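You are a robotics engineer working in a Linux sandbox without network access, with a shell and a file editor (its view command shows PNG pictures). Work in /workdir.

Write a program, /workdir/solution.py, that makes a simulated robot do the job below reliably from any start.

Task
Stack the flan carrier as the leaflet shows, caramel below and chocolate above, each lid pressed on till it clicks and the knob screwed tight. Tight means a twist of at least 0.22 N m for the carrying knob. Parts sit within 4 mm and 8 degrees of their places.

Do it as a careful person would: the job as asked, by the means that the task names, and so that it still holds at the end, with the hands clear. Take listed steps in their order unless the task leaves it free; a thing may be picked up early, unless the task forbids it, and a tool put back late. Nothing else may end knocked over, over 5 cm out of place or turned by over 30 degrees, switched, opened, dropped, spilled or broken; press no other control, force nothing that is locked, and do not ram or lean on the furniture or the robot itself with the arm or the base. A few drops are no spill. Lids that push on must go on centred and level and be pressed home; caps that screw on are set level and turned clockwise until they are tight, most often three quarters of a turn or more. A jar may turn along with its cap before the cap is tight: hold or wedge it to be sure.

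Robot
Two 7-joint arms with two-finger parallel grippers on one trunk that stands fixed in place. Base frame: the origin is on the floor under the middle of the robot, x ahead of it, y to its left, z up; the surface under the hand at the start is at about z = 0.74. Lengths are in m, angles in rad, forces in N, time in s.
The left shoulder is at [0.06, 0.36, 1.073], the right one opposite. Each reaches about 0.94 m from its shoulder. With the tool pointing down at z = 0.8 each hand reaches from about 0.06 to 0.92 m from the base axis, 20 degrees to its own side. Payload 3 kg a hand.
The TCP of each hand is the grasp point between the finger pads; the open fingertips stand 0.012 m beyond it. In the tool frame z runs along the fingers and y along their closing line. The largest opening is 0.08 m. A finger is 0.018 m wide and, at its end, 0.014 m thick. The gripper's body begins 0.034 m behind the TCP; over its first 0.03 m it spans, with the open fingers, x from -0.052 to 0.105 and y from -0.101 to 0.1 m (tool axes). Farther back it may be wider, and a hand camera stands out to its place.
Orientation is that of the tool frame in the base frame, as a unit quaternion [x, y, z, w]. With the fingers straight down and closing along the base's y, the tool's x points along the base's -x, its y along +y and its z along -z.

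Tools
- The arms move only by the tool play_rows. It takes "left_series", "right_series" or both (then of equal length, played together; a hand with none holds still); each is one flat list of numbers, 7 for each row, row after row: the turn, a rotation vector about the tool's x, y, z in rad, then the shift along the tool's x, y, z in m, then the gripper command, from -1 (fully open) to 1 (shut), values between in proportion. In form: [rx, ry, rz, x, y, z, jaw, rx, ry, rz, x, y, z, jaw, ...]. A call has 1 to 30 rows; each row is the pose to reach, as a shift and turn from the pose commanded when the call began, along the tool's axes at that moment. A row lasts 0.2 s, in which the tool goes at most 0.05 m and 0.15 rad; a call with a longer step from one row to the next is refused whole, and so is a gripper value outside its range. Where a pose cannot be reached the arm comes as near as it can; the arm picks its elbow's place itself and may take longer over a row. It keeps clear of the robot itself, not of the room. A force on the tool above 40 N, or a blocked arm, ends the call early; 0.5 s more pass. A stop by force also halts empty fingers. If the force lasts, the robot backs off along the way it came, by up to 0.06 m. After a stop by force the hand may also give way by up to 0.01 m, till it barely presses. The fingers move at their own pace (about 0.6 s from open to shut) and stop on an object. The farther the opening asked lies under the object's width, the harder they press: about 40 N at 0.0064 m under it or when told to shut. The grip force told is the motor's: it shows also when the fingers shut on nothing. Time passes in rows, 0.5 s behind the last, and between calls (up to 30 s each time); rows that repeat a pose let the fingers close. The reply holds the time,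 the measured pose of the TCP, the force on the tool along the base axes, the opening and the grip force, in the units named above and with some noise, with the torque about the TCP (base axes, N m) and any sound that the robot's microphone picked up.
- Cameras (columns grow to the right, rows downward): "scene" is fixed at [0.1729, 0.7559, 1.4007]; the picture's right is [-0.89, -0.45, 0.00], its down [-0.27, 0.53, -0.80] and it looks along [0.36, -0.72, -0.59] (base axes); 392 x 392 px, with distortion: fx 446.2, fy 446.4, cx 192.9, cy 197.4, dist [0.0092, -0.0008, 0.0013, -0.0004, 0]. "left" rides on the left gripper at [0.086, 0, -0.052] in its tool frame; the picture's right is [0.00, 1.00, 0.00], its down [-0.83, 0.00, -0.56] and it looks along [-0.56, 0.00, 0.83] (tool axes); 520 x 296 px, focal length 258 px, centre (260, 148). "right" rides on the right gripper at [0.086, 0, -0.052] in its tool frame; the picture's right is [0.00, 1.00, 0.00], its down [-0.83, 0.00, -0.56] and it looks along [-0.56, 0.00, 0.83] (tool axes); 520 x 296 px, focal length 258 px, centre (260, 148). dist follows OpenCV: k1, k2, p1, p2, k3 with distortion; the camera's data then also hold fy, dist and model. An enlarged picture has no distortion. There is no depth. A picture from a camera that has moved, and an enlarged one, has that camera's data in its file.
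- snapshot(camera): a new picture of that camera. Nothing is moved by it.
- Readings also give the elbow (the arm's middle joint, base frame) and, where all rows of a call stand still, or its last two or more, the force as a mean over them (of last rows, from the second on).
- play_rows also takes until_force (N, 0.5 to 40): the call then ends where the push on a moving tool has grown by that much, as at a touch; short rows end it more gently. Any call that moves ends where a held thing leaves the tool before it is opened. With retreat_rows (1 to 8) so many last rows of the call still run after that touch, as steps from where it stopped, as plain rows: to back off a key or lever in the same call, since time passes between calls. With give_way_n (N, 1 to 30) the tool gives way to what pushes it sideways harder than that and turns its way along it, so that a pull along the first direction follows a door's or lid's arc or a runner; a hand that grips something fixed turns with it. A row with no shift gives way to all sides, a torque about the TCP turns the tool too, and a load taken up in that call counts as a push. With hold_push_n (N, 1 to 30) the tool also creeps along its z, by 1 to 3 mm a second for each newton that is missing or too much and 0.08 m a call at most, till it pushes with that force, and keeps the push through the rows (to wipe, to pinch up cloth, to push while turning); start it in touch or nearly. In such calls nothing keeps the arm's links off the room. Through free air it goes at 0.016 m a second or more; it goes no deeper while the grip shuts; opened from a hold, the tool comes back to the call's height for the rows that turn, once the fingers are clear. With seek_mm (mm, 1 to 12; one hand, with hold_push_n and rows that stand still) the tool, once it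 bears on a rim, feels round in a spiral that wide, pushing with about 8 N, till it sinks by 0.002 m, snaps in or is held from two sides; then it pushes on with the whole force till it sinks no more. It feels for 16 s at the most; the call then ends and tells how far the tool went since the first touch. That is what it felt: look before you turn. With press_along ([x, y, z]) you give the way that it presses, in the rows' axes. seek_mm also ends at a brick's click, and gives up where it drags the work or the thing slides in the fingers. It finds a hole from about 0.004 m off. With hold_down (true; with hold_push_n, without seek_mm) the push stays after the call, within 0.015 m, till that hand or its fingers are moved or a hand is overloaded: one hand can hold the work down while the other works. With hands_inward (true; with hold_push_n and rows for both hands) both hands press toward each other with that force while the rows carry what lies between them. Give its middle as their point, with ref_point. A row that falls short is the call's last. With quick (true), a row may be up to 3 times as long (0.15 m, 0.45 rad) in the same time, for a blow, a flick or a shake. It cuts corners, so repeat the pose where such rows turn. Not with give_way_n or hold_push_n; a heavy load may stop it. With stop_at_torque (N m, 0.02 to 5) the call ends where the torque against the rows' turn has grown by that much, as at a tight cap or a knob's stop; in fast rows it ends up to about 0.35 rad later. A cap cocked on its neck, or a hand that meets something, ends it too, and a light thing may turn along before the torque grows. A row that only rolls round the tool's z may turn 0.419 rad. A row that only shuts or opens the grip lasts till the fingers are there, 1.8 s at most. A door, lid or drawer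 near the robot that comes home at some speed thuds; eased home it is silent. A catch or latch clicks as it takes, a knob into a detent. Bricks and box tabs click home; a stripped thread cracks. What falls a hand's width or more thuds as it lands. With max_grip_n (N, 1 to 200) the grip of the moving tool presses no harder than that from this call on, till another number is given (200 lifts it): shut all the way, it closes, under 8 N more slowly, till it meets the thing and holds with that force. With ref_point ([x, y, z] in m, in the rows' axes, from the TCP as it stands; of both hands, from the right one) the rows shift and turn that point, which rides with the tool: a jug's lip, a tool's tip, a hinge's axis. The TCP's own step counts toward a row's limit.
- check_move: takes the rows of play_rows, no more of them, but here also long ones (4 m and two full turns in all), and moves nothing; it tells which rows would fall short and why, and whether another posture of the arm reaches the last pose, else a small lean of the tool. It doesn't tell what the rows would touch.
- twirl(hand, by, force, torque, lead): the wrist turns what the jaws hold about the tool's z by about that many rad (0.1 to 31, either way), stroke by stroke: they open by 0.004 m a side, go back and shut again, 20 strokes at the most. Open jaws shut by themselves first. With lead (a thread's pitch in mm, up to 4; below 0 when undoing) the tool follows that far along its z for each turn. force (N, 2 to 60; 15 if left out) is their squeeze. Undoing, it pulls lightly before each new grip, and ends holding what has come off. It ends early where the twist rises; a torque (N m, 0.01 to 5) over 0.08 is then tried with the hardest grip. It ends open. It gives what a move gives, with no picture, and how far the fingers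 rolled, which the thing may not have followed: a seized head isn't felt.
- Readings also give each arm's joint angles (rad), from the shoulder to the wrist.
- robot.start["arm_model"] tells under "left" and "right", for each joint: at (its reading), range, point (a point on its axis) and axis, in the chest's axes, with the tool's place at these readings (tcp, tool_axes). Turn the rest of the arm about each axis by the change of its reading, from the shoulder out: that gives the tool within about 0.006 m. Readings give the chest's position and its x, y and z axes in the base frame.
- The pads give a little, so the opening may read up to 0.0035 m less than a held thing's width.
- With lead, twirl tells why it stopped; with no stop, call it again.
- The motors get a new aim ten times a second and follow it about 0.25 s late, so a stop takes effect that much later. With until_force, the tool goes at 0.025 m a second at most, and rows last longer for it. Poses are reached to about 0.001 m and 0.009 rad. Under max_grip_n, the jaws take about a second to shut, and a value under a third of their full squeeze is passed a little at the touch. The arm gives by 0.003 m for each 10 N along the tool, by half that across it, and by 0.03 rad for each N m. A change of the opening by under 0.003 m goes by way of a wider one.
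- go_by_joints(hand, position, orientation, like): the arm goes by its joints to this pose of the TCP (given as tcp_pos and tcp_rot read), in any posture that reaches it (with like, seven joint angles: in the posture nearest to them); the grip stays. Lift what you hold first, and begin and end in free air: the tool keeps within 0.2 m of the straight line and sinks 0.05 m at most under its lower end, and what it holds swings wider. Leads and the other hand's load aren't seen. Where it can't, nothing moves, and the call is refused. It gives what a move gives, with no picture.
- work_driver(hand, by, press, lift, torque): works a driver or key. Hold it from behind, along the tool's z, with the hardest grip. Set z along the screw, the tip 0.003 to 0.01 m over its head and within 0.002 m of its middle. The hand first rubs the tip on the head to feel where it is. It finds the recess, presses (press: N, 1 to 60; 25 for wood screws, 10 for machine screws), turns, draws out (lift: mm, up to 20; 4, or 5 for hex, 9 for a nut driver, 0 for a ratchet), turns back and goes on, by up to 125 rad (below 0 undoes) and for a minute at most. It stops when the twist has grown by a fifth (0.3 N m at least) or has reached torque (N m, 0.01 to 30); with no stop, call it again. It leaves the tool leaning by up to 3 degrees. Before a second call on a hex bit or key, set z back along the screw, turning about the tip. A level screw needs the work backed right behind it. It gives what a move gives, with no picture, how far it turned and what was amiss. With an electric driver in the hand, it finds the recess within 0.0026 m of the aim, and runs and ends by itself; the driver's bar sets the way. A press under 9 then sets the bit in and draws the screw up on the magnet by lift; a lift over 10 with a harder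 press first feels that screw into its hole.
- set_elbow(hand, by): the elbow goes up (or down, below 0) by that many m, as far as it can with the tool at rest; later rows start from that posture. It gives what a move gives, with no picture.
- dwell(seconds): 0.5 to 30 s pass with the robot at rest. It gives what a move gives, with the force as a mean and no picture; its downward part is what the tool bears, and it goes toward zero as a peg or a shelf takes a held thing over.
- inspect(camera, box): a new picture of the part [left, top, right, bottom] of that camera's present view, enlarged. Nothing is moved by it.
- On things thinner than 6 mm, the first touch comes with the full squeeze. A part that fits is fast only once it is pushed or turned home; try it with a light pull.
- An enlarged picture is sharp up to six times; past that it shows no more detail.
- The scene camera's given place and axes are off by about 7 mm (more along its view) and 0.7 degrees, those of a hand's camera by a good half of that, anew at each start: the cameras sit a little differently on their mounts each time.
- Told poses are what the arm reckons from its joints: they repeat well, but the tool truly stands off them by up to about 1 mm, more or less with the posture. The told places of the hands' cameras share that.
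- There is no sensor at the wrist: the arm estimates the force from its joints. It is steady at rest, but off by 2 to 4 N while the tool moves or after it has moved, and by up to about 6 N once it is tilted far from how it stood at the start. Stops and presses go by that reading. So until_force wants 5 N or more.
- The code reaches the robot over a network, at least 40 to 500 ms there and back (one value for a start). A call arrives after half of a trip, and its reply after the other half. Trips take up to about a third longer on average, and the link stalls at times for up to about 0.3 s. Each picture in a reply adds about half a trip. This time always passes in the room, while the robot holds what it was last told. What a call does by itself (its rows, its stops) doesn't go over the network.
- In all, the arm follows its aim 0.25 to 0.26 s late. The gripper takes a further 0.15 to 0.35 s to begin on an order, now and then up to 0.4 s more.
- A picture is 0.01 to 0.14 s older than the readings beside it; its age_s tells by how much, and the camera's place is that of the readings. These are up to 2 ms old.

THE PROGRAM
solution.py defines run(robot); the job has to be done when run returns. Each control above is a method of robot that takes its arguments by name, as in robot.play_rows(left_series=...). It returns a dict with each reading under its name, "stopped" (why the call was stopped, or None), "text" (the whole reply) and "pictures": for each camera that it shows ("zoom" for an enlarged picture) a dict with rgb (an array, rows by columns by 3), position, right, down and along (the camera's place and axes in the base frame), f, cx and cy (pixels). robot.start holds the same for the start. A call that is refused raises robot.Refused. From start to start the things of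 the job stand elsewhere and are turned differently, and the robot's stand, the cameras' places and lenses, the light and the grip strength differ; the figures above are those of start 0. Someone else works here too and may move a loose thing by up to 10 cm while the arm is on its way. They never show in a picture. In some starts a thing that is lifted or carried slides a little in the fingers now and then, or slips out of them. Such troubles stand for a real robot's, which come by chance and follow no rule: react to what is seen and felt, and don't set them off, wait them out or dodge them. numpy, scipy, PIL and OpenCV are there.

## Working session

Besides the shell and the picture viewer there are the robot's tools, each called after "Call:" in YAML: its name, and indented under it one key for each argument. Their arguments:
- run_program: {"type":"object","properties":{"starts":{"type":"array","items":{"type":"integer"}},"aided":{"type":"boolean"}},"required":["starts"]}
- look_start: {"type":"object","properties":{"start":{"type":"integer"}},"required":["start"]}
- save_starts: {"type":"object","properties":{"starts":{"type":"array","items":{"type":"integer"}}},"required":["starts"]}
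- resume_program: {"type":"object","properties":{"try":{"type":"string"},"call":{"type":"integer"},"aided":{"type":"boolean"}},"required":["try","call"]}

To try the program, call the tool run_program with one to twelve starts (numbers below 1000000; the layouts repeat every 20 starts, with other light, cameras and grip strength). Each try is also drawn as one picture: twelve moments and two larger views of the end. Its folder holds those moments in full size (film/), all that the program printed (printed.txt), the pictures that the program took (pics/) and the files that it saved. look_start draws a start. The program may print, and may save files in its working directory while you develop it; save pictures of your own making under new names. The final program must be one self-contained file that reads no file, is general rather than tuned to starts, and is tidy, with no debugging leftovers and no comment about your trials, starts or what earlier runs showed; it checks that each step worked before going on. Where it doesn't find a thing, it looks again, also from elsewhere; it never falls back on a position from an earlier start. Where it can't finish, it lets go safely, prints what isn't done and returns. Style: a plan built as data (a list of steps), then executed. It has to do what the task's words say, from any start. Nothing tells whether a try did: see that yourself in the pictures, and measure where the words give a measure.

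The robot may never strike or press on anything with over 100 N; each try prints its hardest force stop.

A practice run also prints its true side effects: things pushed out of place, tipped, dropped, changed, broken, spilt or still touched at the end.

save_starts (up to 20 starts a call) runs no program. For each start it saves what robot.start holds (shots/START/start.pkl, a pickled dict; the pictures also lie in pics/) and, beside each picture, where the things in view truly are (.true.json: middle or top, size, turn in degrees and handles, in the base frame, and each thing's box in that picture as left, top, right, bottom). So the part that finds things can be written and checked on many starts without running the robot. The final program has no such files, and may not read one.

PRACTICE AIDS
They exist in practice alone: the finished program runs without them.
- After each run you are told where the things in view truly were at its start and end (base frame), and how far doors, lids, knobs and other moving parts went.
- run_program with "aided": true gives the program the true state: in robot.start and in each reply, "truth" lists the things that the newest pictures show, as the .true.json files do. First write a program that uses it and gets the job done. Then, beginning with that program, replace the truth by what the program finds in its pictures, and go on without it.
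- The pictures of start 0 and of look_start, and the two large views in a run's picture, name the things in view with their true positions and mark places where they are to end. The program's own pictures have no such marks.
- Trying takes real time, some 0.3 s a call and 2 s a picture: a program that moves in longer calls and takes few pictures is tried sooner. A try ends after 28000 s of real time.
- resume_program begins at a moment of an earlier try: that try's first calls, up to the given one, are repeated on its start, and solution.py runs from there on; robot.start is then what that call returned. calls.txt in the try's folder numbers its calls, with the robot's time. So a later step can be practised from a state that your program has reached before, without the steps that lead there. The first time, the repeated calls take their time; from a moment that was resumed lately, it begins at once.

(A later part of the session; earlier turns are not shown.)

Call:
run_program:
  starts: [60,61,62,63,64,65,66,67,68,69,70,71]

```text
start 60: the program ran to its end; ended at 1039 s after 478 calls; force stops 0; side effects: none; picture: runs/028_start60/film.png
truly, at the start (base frame, m): flan carrier base middle [0.59, 0.08, 0.808], turned -90.0 degrees; short spacer middle [0.532, -0.251, 0.75], turned 169.0 degrees; cup rack middle [0.468, 0.312, 0.751], turned -1.0 degrees; caramel flan cup middle [0.38, 0.074, 0.76], turned -141.0 degrees; caramel flan cup middle [0.596, -0.1, 0.76], turned 7.0 degrees; caramel flan cup middle [0.605, 0.239, 0.76], turned -79.0 degrees; long spacer middle [0.537, -0.115, 0.76], turned 93.0 degrees; cup rack middle [0.686, 0.356, 0.751], turned 2.0 degrees; chocolate flan cup middle [0.455, 0.169, 0.76], turned 131.0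 degrees; chocolate flan cup middle [0.467, 0.058, 0.76], turned -107.0 degrees; chocolate flan cup middle [0.707, 0.21, 0.76], turned -54.0 degrees; thick washer middle [0.39, -0.144, 0.744], turned 24.0 degrees; flan lid middle [0.725, -0.2, 0.751], turned -14.0 degrees; flan lid middle [0.427, -0.05, 0.751], turned -79.0 degrees; flan lid middle [0.389, -0.227, 0.751], turned 164.0 degrees; flan lid middle [0.495, -0.192, 0.751], turned -89.0 degrees
truly, at the end (base frame, m): flan carrier base middle [0.59, 0.082, 0.808], turned -90.0 degrees; cup rack middle [0.595, 0.071, 0.779], turned 27.0 degrees; caramel flan cup middle [0.612, 0.04, 0.772], turned -14.0 degrees; cup rack middle [0.595, 0.071, 0.841], turned 29.0 degrees; chocolate flan cup middle [0.615, 0.122, 0.834], turned -139.0 degrees; chocolate flan cup middle [0.613, 0.039, 0.834], turned -174.0 degrees; thick washer middle [0.589, 0.082, 0.856], turned 5.0 degrees; flan lid middle [0.612, 0.04, 0.797], turned -52.0 degrees; flan lid middle [0.542, 0.085, 0.797], turned -136.0 degrees; flan lid middle [0.616, 0.121, 0.797], turned 170.0 degrees; flan lid middle [0.615, 0.122, 0.859], turned -61.0 degrees; flan lid middle [0.542, 0.083, 0.859], turned -54.0 degrees; flan lid middle [0.613, 0.039, 0.859], turned -56.0 degrees; carrying knob middle [0.59, 0.082, 0.887], turned 16.0 degrees; cup divider middle [0.565, 0.527, 0.794], turned -90.0 degrees; oil cruet middle [0.52, -0.45, 0.788], turned -90.0 degrees
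The carrier is stacked and its knob is tight.

start 61: the program ran to its end; ended at 1174 s after 530 calls; force stops 0; side effects: none; picture: runs/028_start61/film.png
truly, at the start (base frame, m): flan carrier base middle [0.566, 0.119, 0.808], turned -85.0 degrees; short spacer middle [0.489, -0.199, 0.75], turned -136.0 degrees; cup rack middle [0.481, 0.402, 0.751], turned -82.0 degrees; caramel flan cup middle [0.412, 0.278, 0.76], turned -84.0 degrees; caramel flan cup middle [0.712, 0.009, 0.76], turned -28.0 degrees; caramel flan cup middle [0.636, 0.262, 0.76], turned 56.0 degrees; long spacer middle [0.417, -0.144, 0.76], turned 125.0 degrees; cup rack middle [0.69, 0.449, 0.751], turned 165.0 degrees; chocolate flan cup middle [0.542, 0.262, 0.76], turned -74.0 degrees; chocolate flan cup middle [0.528, -0.014, 0.76], turned 178.0 degrees; chocolate flan cup middle [0.716, 0.269, 0.76], turned -89.0 degrees; thick washer middle [0.409, -0.202, 0.744], turned 177.0 degrees; flan lid middle [0.685, -0.097, 0.751], turned -91.0 degrees; flan lid middle [0.396, -0.007, 0.751], turned -65.0 degrees; flan lid middle [0.606, -0.198, 0.751], turned -81.0 degrees; flan lid middle [0.623, -0.017, 0.751], turned -94.0 degrees
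truly, at the end (base frame, m): flan carrier base middle [0.566, 0.12, 0.808], turned -85.0 degrees; short spacer middle [0.566, 0.12, 0.758], turned -93.0 degrees; cup rack middle [0.554, 0.12, 0.779], turned -91.0 degrees; caramel flan cup middle [0.592, 0.16, 0.772], turned 31.0 degrees; caramel flan cup middle [0.59, 0.079, 0.772], turned -74.0 degrees; caramel flan cup middle [0.518, 0.119, 0.772], turned 1.0 degrees; long spacer middle [0.566, 0.12, 0.81], turned 106.0 degrees; cup rack middle [0.572, 0.13, 0.841], turned 150.0 degrees; chocolate flan cup middle [0.517, 0.12, 0.834], turned -172.0 degrees; chocolate flan cup middle [0.591, 0.162, 0.834], turned -109.0 degrees; chocolate flan cup middle [0.589, 0.078, 0.834], turned -89.0 degrees; thick washer middle [0.566, 0.12, 0.856], turned 150.0 degrees; flan lid middle [0.59, 0.079, 0.797], turned -137.0 degrees; flan lid middle [0.592, 0.16, 0.797], turned 77.0 degrees; flan lid middle [0.518, 0.119, 0.797], turned -84.0 degrees; flan lid middle [0.589, 0.078, 0.859], turned 134.0 degrees
The carrier is stacked and its knob is tight.

start 62: the program ran to its end; ended at 1246 s after 529 calls; force stops 0; side effects: none; picture: runs/028_start62/film.png
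truly, at the start (base frame, m): flan carrier base middle [0.64, 0.18, 0.808], turned -90.0 degrees; short spacer middle [0.523, -0.087, 0.75], turned -93.0 degrees; cup rack middle [0.518, 0.466, 0.751], turned -55.0 degrees; caramel flan cup middle [0.459, 0.32, 0.76], turned -96.0 degrees; caramel flan cup middle [0.68, -0.112, 0.76], turned 136.0 degrees; caramel flan cup middle [0.745, 0.317, 0.76], turned -89.0 degrees; long spacer middle [0.509, -0.15, 0.76], turned 108.0 degrees; cup rack middle [0.768, 0.495, 0.751], turned -105.0 degrees; chocolate flan cup middle [0.625, 0.321, 0.76], turned -90.0 degrees; chocolate flan cup middle [0.534, 0.045, 0.76], turned -102.0 degrees; chocolate flan cup middle [0.769, 0.175, 0.76], turned -109.0 degrees; thick washer middle [0.595, -0.119, 0.744], turned -146.0 degrees; flan lid middle [0.752, 0.008, 0.751], turned -120.0 degrees; flan lid middle [0.491, 0.229, 0.751], turned -11.0 degrees; flan lid middle [0.647, 0.008, 0.751], turned 167.0 degrees; flan lid middle [0.499, 0.135, 0.751], turned -25.0 degrees
truly, at the end (base frame, m): flan carrier base middle [0.64, 0.18, 0.808], turned -90.0 degrees; short spacer middle [0.64, 0.181, 0.758], turned 179.0 degrees; cup rack middle [0.628, 0.181, 0.779], turned -90.0 degrees; caramel flan cup middle [0.665, 0.222, 0.772], turned -68.0 degrees; caramel flan cup middle [0.592, 0.18, 0.772], turned 118.0 degrees; caramel flan cup middle [0.664, 0.14, 0.772], turned -132.0 degrees; long spacer middle [0.64, 0.18, 0.81], turned 144.0 degrees; cup rack middle [0.627, 0.18, 0.841], turned -90.0 degrees; chocolate flan cup middle [0.591, 0.18, 0.834], turned -84.0 degrees; chocolate flan cup middle [0.665, 0.222, 0.834], turned 80.0 degrees; chocolate flan cup middle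 [0.663, 0.139, 0.834], turned -146.0 degrees; thick washer middle [0.64, 0.18, 0.856], turned -139.0 degrees; flan lid middle [0.592, 0.18, 0.797], turned -179.0 degrees; flan lid middle [0.665, 0.222, 0.797], turned 54.0 degrees; flan lid middle [0.664, 0.14, 0.797], turned -75.0 degrees; flan lid middle [0.663, 0.139, 0.859], turned -74.0 degrees
seat caramel cup: the caramel cup slipped out of the fingers
seat chocolate cup: the chocolate cup slid in the fingers
tighten knob: the knob did not get tight
The carrier is stacked and its knob is tight.

start 63: the program ran to its end; ended at 1100 s after 436 calls; force stops 0; side effects: none; picture: runs/028_start63/film.png
truly, at the start (base frame, m): flan carrier base middle [0.595, 0.18, 0.808], turned -89.0 degrees; short spacer middle [0.389, 0.248, 0.75], turned 6.0 degrees; cup rack middle [0.444, 0.463, 0.751], turned 67.0 degrees; caramel flan cup middle [0.437, 0.312, 0.76], turned 8.0 degrees; caramel flan cup middle [0.61, 0.034, 0.76], turned -55.0 degrees; caramel flan cup middle [0.643, 0.321, 0.76], turned -119.0 degrees; long spacer middle [0.662, -0.06, 0.76], turned -116.0 degrees; cup rack middle [0.645, 0.478, 0.751], turned -55.0 degrees; chocolate flan cup middle [0.513, 0.321, 0.76], turned -87.0 degrees; chocolate flan cup middle [0.456, 0.158, 0.76], turned -128.0 degrees; chocolate flan cup middle [0.724, 0.271, 0.76], turned 90.0 degrees; thick washer middle [0.602, -0.055, 0.744], turned 22.0 degrees; flan lid middle [0.503, -0.148, 0.751], turned 96.0 degrees; flan lid middle [0.397, -0.061, 0.751], turned -20.0 degrees; flan lid middle [0.804, -0.131, 0.751], turned 26.0 degrees; flan lid middle [0.491, -0.064, 0.751], turned 9.0 degrees
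truly, at the end (base frame, m): flan carrier base middle [0.596, 0.181, 0.808], turned -89.0 degrees; short spacer middle [0.596, 0.18, 0.758], turned -111.0 degrees; cup rack middle [0.601, 0.191, 0.779], turned 149.0 degrees; caramel flan cup middle [0.548, 0.18, 0.772], turned 44.0 degrees; caramel flan cup middle [0.619, 0.221, 0.772], turned 171.0 degrees; long spacer middle [0.595, 0.181, 0.81], turned -49.0 degrees; cup rack middle [0.583, 0.181, 0.841], turned -89.0 degrees; chocolate flan cup middle [0.617, 0.223, 0.834], turned -74.0 degrees; chocolate flan cup middle [0.548, 0.181, 0.834], turned -128.0 degrees; chocolate flan cup middle [0.622, 0.14, 0.834], turned 93.0 degrees; thick washer middle [0.595, 0.181, 0.856], turned 11.0 degrees; flan lid middle [0.619, 0.14, 0.797], turned 105.0 degrees; flan lid middle [0.548, 0.18, 0.797], turned -33.0 degrees; flan lid middle [0.619, 0.221, 0.797], turned -11.0 degrees; flan lid middle [0.548, 0.181, 0.859], turned 7.0 degrees; flan lid middle [0.622, 0.14, 0.859], turned -127.0 degrees
The carrier is stacked and its knob is tight.

start 64: the program ran to its end; ended at 1247 s after 481 calls; force stops 0; side effects: none; picture: runs/028_start64/film.png
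truly, at the start (base frame, m): flan carrier base middle [0.703, 0.031, 0.808], turned -103.0 degrees; short spacer middle [0.443, -0.018, 0.75], turned 88.0 degrees; cup rack middle [0.492, 0.3, 0.751], turned 119.0 degrees; caramel flan cup middle [0.402, 0.059, 0.76], turned -124.0 degrees; caramel flan cup middle [0.661, 0.203, 0.76], turned -84.0 degrees; caramel flan cup middle [0.543, 0.025, 0.76], turned -98.0 degrees; long spacer middle [0.55, -0.056, 0.76], turned -139.0 degrees; cup rack middle [0.727, 0.338, 0.751], turned -1.0 degrees; chocolate flan cup middle [0.542, 0.147, 0.76], turned 136.0 degrees; chocolate flan cup middle [0.52, -0.297, 0.76], turned -42.0 degrees; chocolate flan cup middle [0.745, 0.171, 0.76], turned -92.0 degrees; thick washer middle [0.444, -0.212, 0.744], turned -158.0 degrees; flan lid middle [0.735, -0.242, 0.751], turned -178.0 degrees; flan lid middle [0.473, -0.124, 0.751], turned -112.0 degrees; flan lid middle [0.568, -0.137, 0.751], turned -105.0 degrees; flan lid middle [0.435, -0.314, 0.751], turned -94.0 degrees
truly, at the end (base frame, m): flan carrier base middle [0.703, 0.032, 0.808], turned -103.0 degrees; short spacer middle [0.702, 0.031, 0.758], turned 96.0 degrees; cup rack middle [0.709, 0.042, 0.779], turned 149.0 degrees; caramel flan cup middle [0.729, 0.072, 0.772], turned -24.0 degrees; caramel flan cup middle [0.726, -0.009, 0.772], turned -88.0 degrees; caramel flan cup middle [0.655, 0.033, 0.772], turned -89.0 degrees; long spacer middle [0.703, 0.032, 0.81], turned -166.0 degrees; cup rack middle [0.691, 0.031, 0.841], turned -92.0 degrees; chocolate flan cup middle [0.729, 0.072, 0.834], turned -125.0 degrees; chocolate flan cup middle [0.724, -0.012, 0.834], turned 86.0 degrees; chocolate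 flan cup middle [0.654, 0.032, 0.834], turned -8.0 degrees; thick washer middle [0.703, 0.031, 0.856], turned -131.0 degrees; flan lid middle [0.726, -0.009, 0.797], turned 155.0 degrees; flan lid middle [0.655, 0.033, 0.797], turned -98.0 degrees; flan lid middle [0.729, 0.072, 0.797], turned -20.0 degrees; flan lid middle [0.724, -0.012, 0.859], turned 37.0 degrees
The carrier is stacked and its knob is tight.

start 65: the program ran to its end; ended at 1159 s after 484 calls; force stops 0; side effects: none; picture: runs/028_start65/film.png
truly, at the start (base frame, m): flan carrier base middle [0.599, 0.071, 0.808], turned -96.0 degrees; short spacer middle [0.442, -0.226, 0.75], turned 109.0 degrees; cup rack middle [0.532, 0.368, 0.751], turned -99.0 degrees; caramel flan cup middle [0.52, 0.239, 0.76], turned -1.0 degrees; caramel flan cup middle [0.774, 0.016, 0.76], turned 84.0 degrees; caramel flan cup middle [0.469, 0.072, 0.76], turned 170.0 degrees; long spacer middle [0.611, -0.063, 0.76], turned -28.0 degrees; cup rack middle [0.736, 0.386, 0.751], turned 9.0 degrees; chocolate flan cup middle [0.644, 0.216, 0.76], turned 99.0 degrees; chocolate flan cup middle [0.526, -0.21, 0.76], turned -5.0 degrees; chocolate flan cup middle [0.773, 0.206, 0.76], turned -113.0 degrees; thick washer middle [0.543, -0.047, 0.744], turned -179.0 degrees; flan lid middle [0.781, -0.071, 0.751], turned -86.0 degrees; flan lid middle [0.456, -0.08, 0.751], turned 115.0 degrees; flan lid middle [0.647, -0.24, 0.751], turned 41.0 degrees; flan lid middle [0.547, -0.128, 0.751], turned -7.0 degrees
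truly, at the end (base frame, m): flan carrier base middle [0.599, 0.071, 0.808], turned -96.0 degrees; short spacer middle [0.6, 0.071, 0.758], turned 112.0 degrees; cup rack middle [0.588, 0.071, 0.779], turned -88.0 degrees; caramel flan cup middle [0.552, 0.071, 0.772], turned -50.0 degrees; caramel flan cup middle [0.624, 0.031, 0.772], turned 29.0 degrees; caramel flan cup middle [0.622, 0.112, 0.772], turned -137.0 degrees; long spacer middle [0.6, 0.071, 0.81], turned 46.0 degrees; cup rack middle [0.588, 0.07, 0.841], turned -87.0 degrees; chocolate flan cup middle [0.621, 0.113, 0.834], turned 159.0 degrees; chocolate flan cup middle [0.625, 0.031, 0.834], turned -64.0 degrees; chocolate flan cup middle [0.552, 0.069, 0.834], turned 161.0 degrees; thick washer middle [0.599, 0.071, 0.856], turned 110.0 degrees; flan lid middle [0.624, 0.031, 0.797], turned -149.0 degrees; flan lid middle [0.622, 0.112, 0.797], turned 103.0 degrees; flan lid middle [0.552, 0.071, 0.797], turned 31.0 degrees; flan lid middle [0.625, 0.031, 0.859], turned -72.0 degrees
seat chocolate cup: the chocolate cup slid in the fingers
The carrier is stacked and its knob is tight.

start 66: the program ran to its end; ended at 1153 s after 507 calls; force stops 0; side effects: none; picture: runs/028_start66/film.png
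truly, at the start (base frame, m): flan carrier base middle [0.54, 0.08, 0.808], turned -90.0 degrees; short spacer middle [0.587, -0.116, 0.75], turned -162.0 degrees; cup rack middle [0.424, 0.355, 0.751], turned -87.0 degrees; caramel flan cup middle [0.67, 0.052, 0.76], turned 118.0 degrees; caramel flan cup middle [0.667, -0.164, 0.76], turned 133.0 degrees; caramel flan cup middle [0.526, 0.226, 0.76], turned -152.0 degrees; long spacer middle [0.742, -0.161, 0.76], turned -179.0 degrees; cup rack middle [0.698, 0.393, 0.751], turned -91.0 degrees; chocolate flan cup middle [0.391, 0.174, 0.76], turned 139.0 degrees; chocolate flan cup middle [0.452, -0.058, 0.76], turned -177.0 degrees; chocolate flan cup middle [0.637, 0.258, 0.76], turned 134.0 degrees; thick washer middle [0.366, 0.084, 0.744], turned 68.0 degrees; flan lid middle [0.511, -0.152, 0.751], turned 2.0 degrees; flan lid middle [0.408, -0.226, 0.751], turned -15.0 degrees; flan lid middle [0.5, -0.235, 0.751], turned 84.0 degrees; flan lid middle [0.659, -0.069, 0.751], turned -125.0 degrees
truly, at the end (base frame, m): flan carrier base middle [0.547, 0.079, 0.808], turned -90.0 degrees; short spacer middle [0.546, 0.079, 0.758], turned -135.0 degrees; cup rack middle [0.534, 0.079, 0.779], turned -90.0 degrees; caramel flan cup middle [0.569, 0.038, 0.772], turned 148.0 degrees; caramel flan cup middle [0.57, 0.12, 0.772], turned -176.0 degrees; caramel flan cup middle [0.498, 0.079, 0.772], turned -156.0 degrees; long spacer middle [0.546, 0.079, 0.81], turned 167.0 degrees; cup rack middle [0.552, 0.069, 0.841], turned 30.0 degrees; chocolate flan cup middle [0.499, 0.08, 0.834], turned 122.0 degrees; chocolate flan cup middle [0.571, 0.038, 0.834], turned 117.0 degrees; chocolate flan cup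 middle [0.569, 0.121, 0.834], turned 138.0 degrees; thick washer middle [0.546, 0.079, 0.856], turned 94.0 degrees; flan lid middle [0.569, 0.038, 0.797], turned -5.0 degrees; flan lid middle [0.57, 0.12, 0.797], turned 30.0 degrees; flan lid middle [0.498, 0.079, 0.797], turned 119.0 degrees; flan lid middle [0.499, 0.08, 0.859], turned -85.0 degrees
The carrier is stacked and its knob is tight.

start 67: the program ran to its end; ended at 1979 s after 717 calls; force stops 0; side effects: none; picture: runs/028_start67/film.png
truly, at the start (base frame, m): flan carrier base middle [0.54, 0.121, 0.808], turned -84.0 degrees; short spacer middle [0.424, 0.205, 0.75], turned 90.0 degrees; cup rack middle [0.406, 0.407, 0.751], turned 4.0 degrees; caramel flan cup middle [0.377, 0.264, 0.76], turned -178.0 degrees; caramel flan cup middle [0.536, -0.119, 0.76], turned 69.0 degrees; caramel flan cup middle [0.546, 0.34, 0.76], turned 157.0 degrees; long spacer middle [0.344, -0.136, 0.76], turned -130.0 degrees; cup rack middle [0.693, 0.404, 0.751], turned -5.0 degrees; chocolate flan cup middle [0.457, 0.266, 0.76], turned -90.0 degrees; chocolate flan cup middle [0.333, -0.205, 0.76], turned -133.0 degrees; chocolate flan cup middle [0.641, 0.261, 0.76], turned -27.0 degrees; thick washer middle [0.392, 0.098, 0.744], turned -54.0 degrees; flan lid middle [0.673, -0.049, 0.751], turned -112.0 degrees; flan lid middle [0.36, 0.18, 0.751], turned 169.0 degrees; flan lid middle [0.367, -0.002, 0.751], turned 29.0 degrees; flan lid middle [0.435, -0.166, 0.751], turned -55.0 degrees
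truly, at the end (base frame, m): flan carrier base middle [0.543, 0.12, 0.808], turned -84.0 degrees; short spacer middle [0.543, 0.121, 0.758], turned 57.0 degrees; cup rack middle [0.531, 0.121, 0.779], turned -93.0 degrees; caramel flan cup middle [0.566, 0.078, 0.772], turned -152.0 degrees; caramel flan cup middle [0.495, 0.122, 0.772], turned 124.0 degrees; caramel flan cup middle [0.569, 0.161, 0.772], turned -137.0 degrees; long spacer middle [0.543, 0.12, 0.81], turned -81.0 degrees; cup rack middle [0.531, 0.122, 0.841], turned -94.0 degrees; chocolate flan cup middle [0.565, 0.078, 0.834], turned -127.0 degrees; chocolate flan cup middle [0.571, 0.161, 0.834], turned 156.0 degrees; chocolate flan cup middle [0.495, 0.125, 0.834], turned -48.0 degrees; thick washer middle [0.543, 0.121, 0.856], turned -99.0 degrees; flan lid middle [0.495, 0.122, 0.797], turned -89.0 degrees; flan lid middle [0.566, 0.078, 0.797], turned -145.0 degrees; flan lid middle [0.569, 0.161, 0.797], turned -12.0 degrees; flan lid middle [0.565, 0.078, 0.859], turned -6.0 degrees
thread rack: the rack slipped out of the fingers
seat chocolate cup: the place could not be measured
start knob: the knob slipped out of the fingers
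start knob: the knob slipped out of the fingers
start knob: no hand can get at the fallen knob
The carrier is stacked and its knob is tight.

start 68: the program ran to its end; ended at 1317 s after 557 calls; force stops 0; side effects: none; picture: runs/028_start68/film.png
truly, at the start (base frame, m): flan carrier base middle [0.54, 0.13, 0.808], turned -90.0 degrees; short spacer middle [0.327, 0.019, 0.75], turned 74.0 degrees; cup rack middle [0.394, 0.4, 0.751], turned 83.0 degrees; caramel flan cup middle [0.605, 0.306, 0.76], turned 174.0 degrees; caramel flan cup middle [0.517, -0.011, 0.76], turned -153.0 degrees; caramel flan cup middle [0.68, 0.313, 0.76], turned 2.0 degrees; long spacer middle [0.431, -0.203, 0.76], turned -156.0 degrees; cup rack middle [0.59, 0.443, 0.751], turned 95.0 degrees; chocolate flan cup middle [0.4, 0.172, 0.76], turned -28.0 degrees; chocolate flan cup middle [0.391, 0.268, 0.76], turned -148.0 degrees; chocolate flan cup middle [0.665, 0.175, 0.76], turned -168.0 degrees; thick washer middle [0.377, -0.149, 0.744], turned -45.0 degrees; flan lid middle [0.506, -0.106, 0.751], turned -12.0 degrees; flan lid middle [0.611, -0.102, 0.751], turned 103.0 degrees; flan lid middle [0.541, -0.2, 0.751], turned -37.0 degrees; flan lid middle [0.822, -0.143, 0.751], turned 179.0 degrees
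truly, at the end (base frame, m): flan carrier base middle [0.531, 0.2, 0.808], turned -93.0 degrees; short spacer middle [0.531, 0.2, 0.758], turned 118.0 degrees; cup rack middle [0.537, 0.189, 0.779], turned 28.0 degrees; caramel flan cup middle [0.553, 0.158, 0.772], turned 40.0 degrees; caramel flan cup middle [0.556, 0.239, 0.772], turned -42.0 degrees; caramel flan cup middle [0.483, 0.201, 0.772], turned -24.0 degrees; long spacer middle [0.531, 0.2, 0.81], turned -80.0 degrees; cup rack middle [0.537, 0.19, 0.841], turned 30.0 degrees; chocolate flan cup middle [0.556, 0.242, 0.834], turned -150.0 degrees; chocolate flan cup middle [0.555, 0.159, 0.834], turned -61.0 degrees; chocolate flan cup middle [0.484, 0.201, 0.834], turned -17.0 degrees; thick washer middle [0.531, 0.2, 0.856], turned -101.0 degrees; flan lid middle [0.483, 0.201, 0.797], turned 49.0 degrees; flan lid middle [0.556, 0.239, 0.797], turned -138.0 degrees; flan lid middle [0.553, 0.158, 0.797], turned -49.0 degrees; flan lid middle [0.484, 0.201, 0.859], turned 91.0 degrees
seat chocolate cup: the chocolate cup would not go in
The carrier is stacked and its knob is tight.

start 69: the program ran to its end; ended at 1035 s after 472 calls; force stops 0; side effects: none; picture: runs/028_start69/film.png
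truly, at the start (base frame, m): flan carrier base middle [0.586, 0.177, 0.808], turned -89.0 degrees; short spacer middle [0.702, -0.164, 0.75], turned 30.0 degrees; cup rack middle [0.483, 0.487, 0.751], turned -103.0 degrees; caramel flan cup middle [0.38, 0.163, 0.76], turned 0.0 degrees; caramel flan cup middle [0.519, -0.133, 0.76], turned -179.0 degrees; caramel flan cup middle [0.51, 0.319, 0.76], turned -61.0 degrees; long spacer middle [0.429, -0.171, 0.76], turned 37.0 degrees; cup rack middle [0.775, 0.505, 0.751], turned -169.0 degrees; chocolate flan cup middle [0.704, 0.349, 0.76], turned 141.0 degrees; chocolate flan cup middle [0.426, 0.281, 0.76], turned -168.0 degrees; chocolate flan cup middle [0.603, 0.345, 0.76], turned -125.0 degrees; thick washer middle [0.443, -0.127, 0.744], turned 95.0 degrees; flan lid middle [0.711, -0.031, 0.751], turned 106.0 degrees; flan lid middle [0.497, 0.003, 0.751], turned -175.0 degrees; flan lid middle [0.824, -0.11, 0.751], turned -163.0 degrees; flan lid middle [0.602, -0.039, 0.751], turned 103.0 degrees
truly, at the end (base frame, m): flan carrier base middle [0.586, 0.177, 0.808], turned -89.0 degrees; cup rack middle [0.574, 0.177, 0.779], turned -87.0 degrees; caramel flan cup middle [0.608, 0.219, 0.772], turned 61.0 degrees; cup rack middle [0.592, 0.187, 0.841], turned 151.0 degrees; chocolate flan cup middle [0.609, 0.218, 0.834], turned -119.0 degrees; chocolate flan cup middle [0.611, 0.136, 0.834], turned 153.0 degrees; thick washer middle [0.586, 0.177, 0.856], turned 89.0 degrees; flan lid middle [0.538, 0.174, 0.797], turned 118.0 degrees; flan lid middle [0.608, 0.219, 0.797], turned -107.0 degrees; flan lid middle [0.611, 0.137, 0.797], turned 149.0 degrees; flan lid middle [0.609, 0.218,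 0.859], turned 161.0 degrees; flan lid middle [0.611, 0.136, 0.859], turned -98.0 degrees; flan lid middle [0.537, 0.176, 0.859], turned -21.0 degrees; carrying knob middle [0.586, 0.177, 0.887], turned 101.0 degrees; cup divider middle [0.565, 0.627, 0.794], turned -90.0 degrees; post tip middle [0.475, 0.599, 0.75], turned -90.0 degrees
The carrier is stacked and its knob is tight.

start 70: the program ran to its end; ended at 1123 s after 529 calls; force stops 0; side effects: none; picture: runs/028_start70/film.png
truly, at the start (base frame, m): flan carrier base middle [0.64, 0.13, 0.808], turned -90.0 degrees; short spacer middle [0.521, -0.223, 0.75], turned 156.0 degrees; cup rack middle [0.489, 0.437, 0.751], turned -3.0 degrees; caramel flan cup middle [0.454, 0.252, 0.76], turned -113.0 degrees; caramel flan cup middle [0.646, -0.003, 0.76], turned 156.0 degrees; caramel flan cup middle [0.667, 0.251, 0.76], turned -88.0 degrees; long spacer middle [0.458, -0.184, 0.76], turned -60.0 degrees; cup rack middle [0.702, 0.392, 0.751], turned -83.0 degrees; chocolate flan cup middle [0.542, 0.292, 0.76], turned -65.0 degrees; chocolate flan cup middle [0.644, -0.102, 0.76], turned -132.0 degrees; chocolate flan cup middle [0.781, 0.247, 0.76], turned 94.0 degrees; thick washer middle [0.469, 0.07, 0.744], turned -161.0 degrees; flan lid middle [0.758, -0.084, 0.751], turned -56.0 degrees; flan lid middle [0.438, -0.041, 0.751], turned 156.0 degrees; flan lid middle [0.874, -0.181, 0.751], turned -83.0 degrees; flan lid middle [0.536, -0.119, 0.751], turned 117.0 degrees
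truly, at the end (base frame, m): flan carrier base middle [0.64, 0.131, 0.808], turned -90.0 degrees; cup rack middle [0.628, 0.131, 0.779], turned -91.0 degrees; caramel flan cup middle [0.665, 0.173, 0.772], turned 121.0 degrees; cup rack middle [0.627, 0.131, 0.841], turned -89.0 degrees; chocolate flan cup middle [0.663, 0.174, 0.834], turned 58.0 degrees; chocolate flan cup middle [0.664, 0.09, 0.834], turned 14.0 degrees; thick washer middle [0.64, 0.131, 0.856], turned -150.0 degrees; flan lid middle [0.665, 0.173, 0.797], turned -42.0 degrees; flan lid middle [0.663, 0.089, 0.797], turned 52.0 degrees; flan lid middle [0.591, 0.131, 0.797], turned -80.0 degrees; flan lid middle [0.663, 0.174, 0.859], turned -155.0 degrees; flan lid middle [0.592, 0.131, 0.859], turned -16.0 degrees; flan lid middle [0.664, 0.09, 0.859], turned 139.0 degrees; carrying knob middle [0.64, 0.131, 0.887], turned -38.0 degrees; cup divider middle [0.615, 0.577, 0.794], turned -90.0 degrees; post tip middle [0.525, 0.549, 0.75], turned -90.0 degrees
The carrier is stacked and its knob is tight.

start 71: the program ran to its end; ended at 1013 s after 453 calls; force stops 0; side effects: none; picture: runs/028_start71/film.png
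truly, at the start (base frame, m): flan carrier base middle [0.59, 0.13, 0.808], turned -90.0 degrees; short spacer middle [0.533, -0.019, 0.75], turned -55.0 degrees; cup rack middle [0.467, 0.393, 0.751], turned -97.0 degrees; caramel flan cup middle [0.448, 0.154, 0.76], turned -22.0 degrees; caramel flan cup middle [0.696, 0.004, 0.76], turned -89.0 degrees; caramel flan cup middle [0.573, 0.259, 0.76], turned 94.0 degrees; long spacer middle [0.667, -0.226, 0.76], turned 59.0 degrees; cup rack middle [0.649, 0.388, 0.751], turned -100.0 degrees; chocolate flan cup middle [0.47, 0.266, 0.76], turned -84.0 degrees; chocolate flan cup middle [0.501, -0.078, 0.76], turned 174.0 degrees; chocolate flan cup middle [0.718, 0.182, 0.76], turned 20.0 degrees; thick washer middle [0.426, -0.194, 0.744], turned 130.0 degrees; flan lid middle [0.41, -0.1, 0.751], turned -24.0 degrees; flan lid middle [0.411, 0.066, 0.751], turned -74.0 degrees; flan lid middle [0.602, -0.194, 0.751], turned -91.0 degrees; flan lid middle [0.609, -0.02, 0.751], turned -101.0 degrees
truly, at the end (base frame, m): flan carrier base middle [0.588, 0.13, 0.808], turned -90.0 degrees; short spacer middle [0.588, 0.13, 0.758], turned -72.0 degrees; cup rack middle [0.576, 0.129, 0.779], turned -87.0 degrees; caramel flan cup middle [0.61, 0.171, 0.772], turned 75.0 degrees; caramel flan cup middle [0.614, 0.09, 0.772], turned -145.0 degrees; caramel flan cup middle [0.542, 0.127, 0.772], turned 53.0 degrees; long spacer middle [0.588, 0.13, 0.81], turned 66.0 degrees; cup rack middle [0.576, 0.129, 0.841], turned -87.0 degrees; chocolate flan cup middle [0.61, 0.172, 0.834], turned 14.0 degrees; chocolate flan cup middle [0.541, 0.128, 0.834], turned -156.0 degrees; chocolate flan cup middle [0.614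, 0.09, 0.834], turned 124.0 degrees; thick washer middle [0.588, 0.13, 0.856], turned 111.0 degrees; flan lid middle [0.542, 0.127, 0.797], turned -37.0 degrees; flan lid middle [0.61, 0.171, 0.797], turned 32.0 degrees; flan lid middle [0.614, 0.09, 0.797], turned -59.0 degrees; flan lid middle [0.541, 0.128, 0.859], turned -139.0 degrees
The carrier is stacked and its knob is tight.
```

```bash
cd /workdir
for s in 60 61 62 63 64 65 66 67 68 69 70 71; do echo "--- $s"; grep -E "twirl|twists|\] end" runs/028_start$s/log.txt | cut -c1-200; done; ls runs/028_start60 runs/028_start60/film; cat runs/028_start60/printed.txt
```

```text
--- 60
[450 884 1580] twirl 17.453 None [0.5905, 0.0813, 0.915]
[451 952 1747] twirl 33.161 None [0.5902, 0.082, 0.9132]
[452 991 1834] twirl 37.716 the twist at the wrist rose to the torque asked for [0.5899, 0.0817, 0.9137]
[471 1019 1902] twists [0.29, 0.48, 0.28, 0.28, 0.25, 0.3, 0.29, 0.34, 0.29] 0.13 [0.5904, 0.0818, 0.9087] 0.0363
[478 1039 1920] end [-2.9, -1.1] real 1920s cpu 64s
--- 61
[502 1026 1753] twirl 17.453 None [0.5663, 0.12, 0.9134]
[503 1090 1887] twirl 33.161 None [0.5661, 0.12, 0.9104]
[504 1126 1969] twirl 37.804 the twist at the wrist rose to the torque asked for [0.5662, 0.12, 0.91]
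[523 1155 2035] twists [0.33, 0.39, 0.39, 0.25, 0.38, 0.31, 0.39, 0.22, 0.34] 0.1 [0.5675, 0.1203, 0.9083] 0.0364
[530 1174 2051] end [-0.1, -0.4] real 2051s cpu 83s
--- 62
[487 1078 1814] twirl 19.722 None [0.64, 0.18, 0.9129]
[488 1144 1968] twirl 35.43 None [0.6399, 0.1801, 0.9095]
[489 1171 2022] twirl 37.786 the twist at the wrist rose to the torque asked for [0.6399, 0.1805, 0.9091]
[509 1208 2089] twists [0.15, 0.16, 0.39, 0.48, 0.33, 0.21, 0.11, 0.26, 0.39] 0.09 [0.6417, 0.1796, 0.9083] 0.0362
[523 1234 2131] twists [0.36, 0.35, 0.4, 0.49] -0.02 [0.6412, 0.1801, 0.9091] 0.0365
[529 1246 2143] end [0.1, -0.2] real 2143s cpu 78s
--- 63
[413 966 1686] twirl 19.722 None [0.5958, 0.1803, 0.9146]
[414 1032 1838] twirl 35.43 None [0.596, 0.1801, 0.9114]
[415 1057 1901] twirl 37.786 the twist at the wrist rose to the torque asked for [0.5959, 0.1804, 0.9115]
[430 1087 1951] twists [0.34, 0.34, 0.51, 0.46] 0.04 [0.5962, 0.1804, 0.9082] 0.0363
[436 1100 1965] end [-0.1, 1.7] real 1965s cpu 68s
--- 64
[456 1090 1890] twirl 17.453 None [0.7033, 0.0329, 0.9143]
[457 1158 2048] twirl 32.986 None [0.7028, 0.0316, 0.9106]
[458 1196 2128] twirl 37.977999999999994 the twist at the wrist rose to the torque asked for [0.7031, 0.0321, 0.91]
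[474 1226 2182] twists [0.26, 0.29, 0.42, 0.39, 0.41, 0.38] 0.09 [0.7041, 0.0319, 0.9089] 0.0364
[481 1246 2202] end [-1.4, -2.3] real 2202s cpu 63s
--- 65
[459 1023 1781] twirl 19.373 None [0.5994, 0.0704, 0.9142]
[460 1089 1935] twirl 35.605000000000004 None [0.5992, 0.0709, 0.9115]
[461 1115 1994] twirl 37.961000000000006 the twist at the wrist rose to the torque asked for [0.5988, 0.07, 0.912]
[478 1147 2043] twists [0.35, 0.21, 0.37, 0.4, 0.39, 0.43] -0.11 [0.5993, 0.0703, 0.9088] 0.0364
[484 1159 2057] end [3.6, 2.6] real 2057s cpu 72s
--- 66
[482 1008 1870] twirl 17.628 None [0.5467, 0.0795, 0.9125]
[483 1074 2012] twirl 33.336 None [0.5465, 0.0797, 0.9101]
[484 1111 2085] twirl 37.873999999999995 the twist at the wrist rose to the torque asked for [0.5464, 0.0787, 0.9085]
[498 1133 2124] twists [0.37, 0.33, 0.35, 0.47] 0.07 [0.5471, 0.0793, 0.9096] 0.0364
[507 1153 2140] end [-0.3, 0.6] real 2140s cpu 78s
--- 67
[689 1826 3725] twirl 17.104 None [0.5427, 0.1203, 0.9142]
[690 1891 3872] twirl 32.812 None [0.543, 0.1205, 0.9104]
[691 1928 3954] twirl 37.803999999999995 the twist at the wrist rose to the torque asked for [0.5429, 0.1202, 0.9099]
[710 1960 4026] twists [0.38, 0.32, 0.34, 0.29, 0.34, 0.31, 0.33, 0.5, 0.37] -0.24 [0.5435, 0.1205, 0.9087] 0.0365
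[717 1979 4042] end [-2.8, -4.3] real 4042s cpu 389s
--- 68
[530 1164 2122] twirl 17.104 None [0.5316, 0.1997, 0.9141]
[531 1230 2267] twirl 32.812 None [0.5316, 0.1998, 0.9095]
[532 1268 2347] twirl 37.803999999999995 the twist at the wrist rose to the torque asked for [0.5318, 0.2002, 0.9088]
[548 1296 2407] twists [0.34, 0.34, 0.28, 0.48, 0.34, 0.57] 0.15 [0.5332, 0.2006, 0.9083] 0.0363
[557 1317 2428] end [-1.7, -0.4] real 2428s cpu 73s
--- 69
[449 903 1592] twirl 19.722 None [0.5858, 0.1774, 0.9126]
[450 972 1760] twirl 35.43 None [0.5861, 0.177, 0.9104]
[451 999 1811] twirl 37.786 the twist at the wrist rose to the torque asked for [0.5856, 0.1772, 0.9101]
[466 1025 1853] twists [0.36, 0.4, 0.45, 0.52] 0.01 [0.5855, 0.1773, 0.9095] 0.0362
[472 1035 1865] end [4.3, 1.2] real 1865s cpu 66s
--- 70
[506 995 1759] twirl 19.722 None [0.6397, 0.1317, 0.9141]
[507 1061 1917] twirl 35.43 None [0.64, 0.1315, 0.9119]
[508 1087 1975] twirl 37.786 the twist at the wrist rose to the torque asked for [0.6396, 0.1316, 0.9116]
[523 1112 2018] twists [0.34, 0.59, 0.53, 0.57] -0.06 [0.6403, 0.1313, 0.9094] 0.0362
[529 1123 2030] end [-0.6, 0.8] real 2030s cpu 71s
--- 71
[428 865 1462] twirl 17.453 None [0.5879, 0.1303, 0.9126]
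[429 932 1632] twirl 32.986 None [0.5877, 0.131, 0.9094]
[430 970 1737] twirl 37.803 the twist at the wrist rose to the torque asked for [0.588, 0.1299, 0.9097]
[446 994 1792] twists [0.56, 0.32, 0.35, 0.25, 0.54, 0.4] 0.07 [0.5891, 0.1304, 0.9084] 0.0364
[453 1013 1809] end [4.1, 2.5] real 1809s cpu 58s
runs/028_start60:
calls.txt
cloud.npy
film
film.png
log.txt
pics
printed.txt
solution.py

runs/028_start60/film:
00_0s.png
01_27s.png
02_66s.png
03_122s.png
04_179s.png
05_224s.png
06_319s.png
07_400s.png
08_551s.png
09_684s.png
10_952s.png
11_1039s.png
The carrier is stacked and its knob is tight.
```

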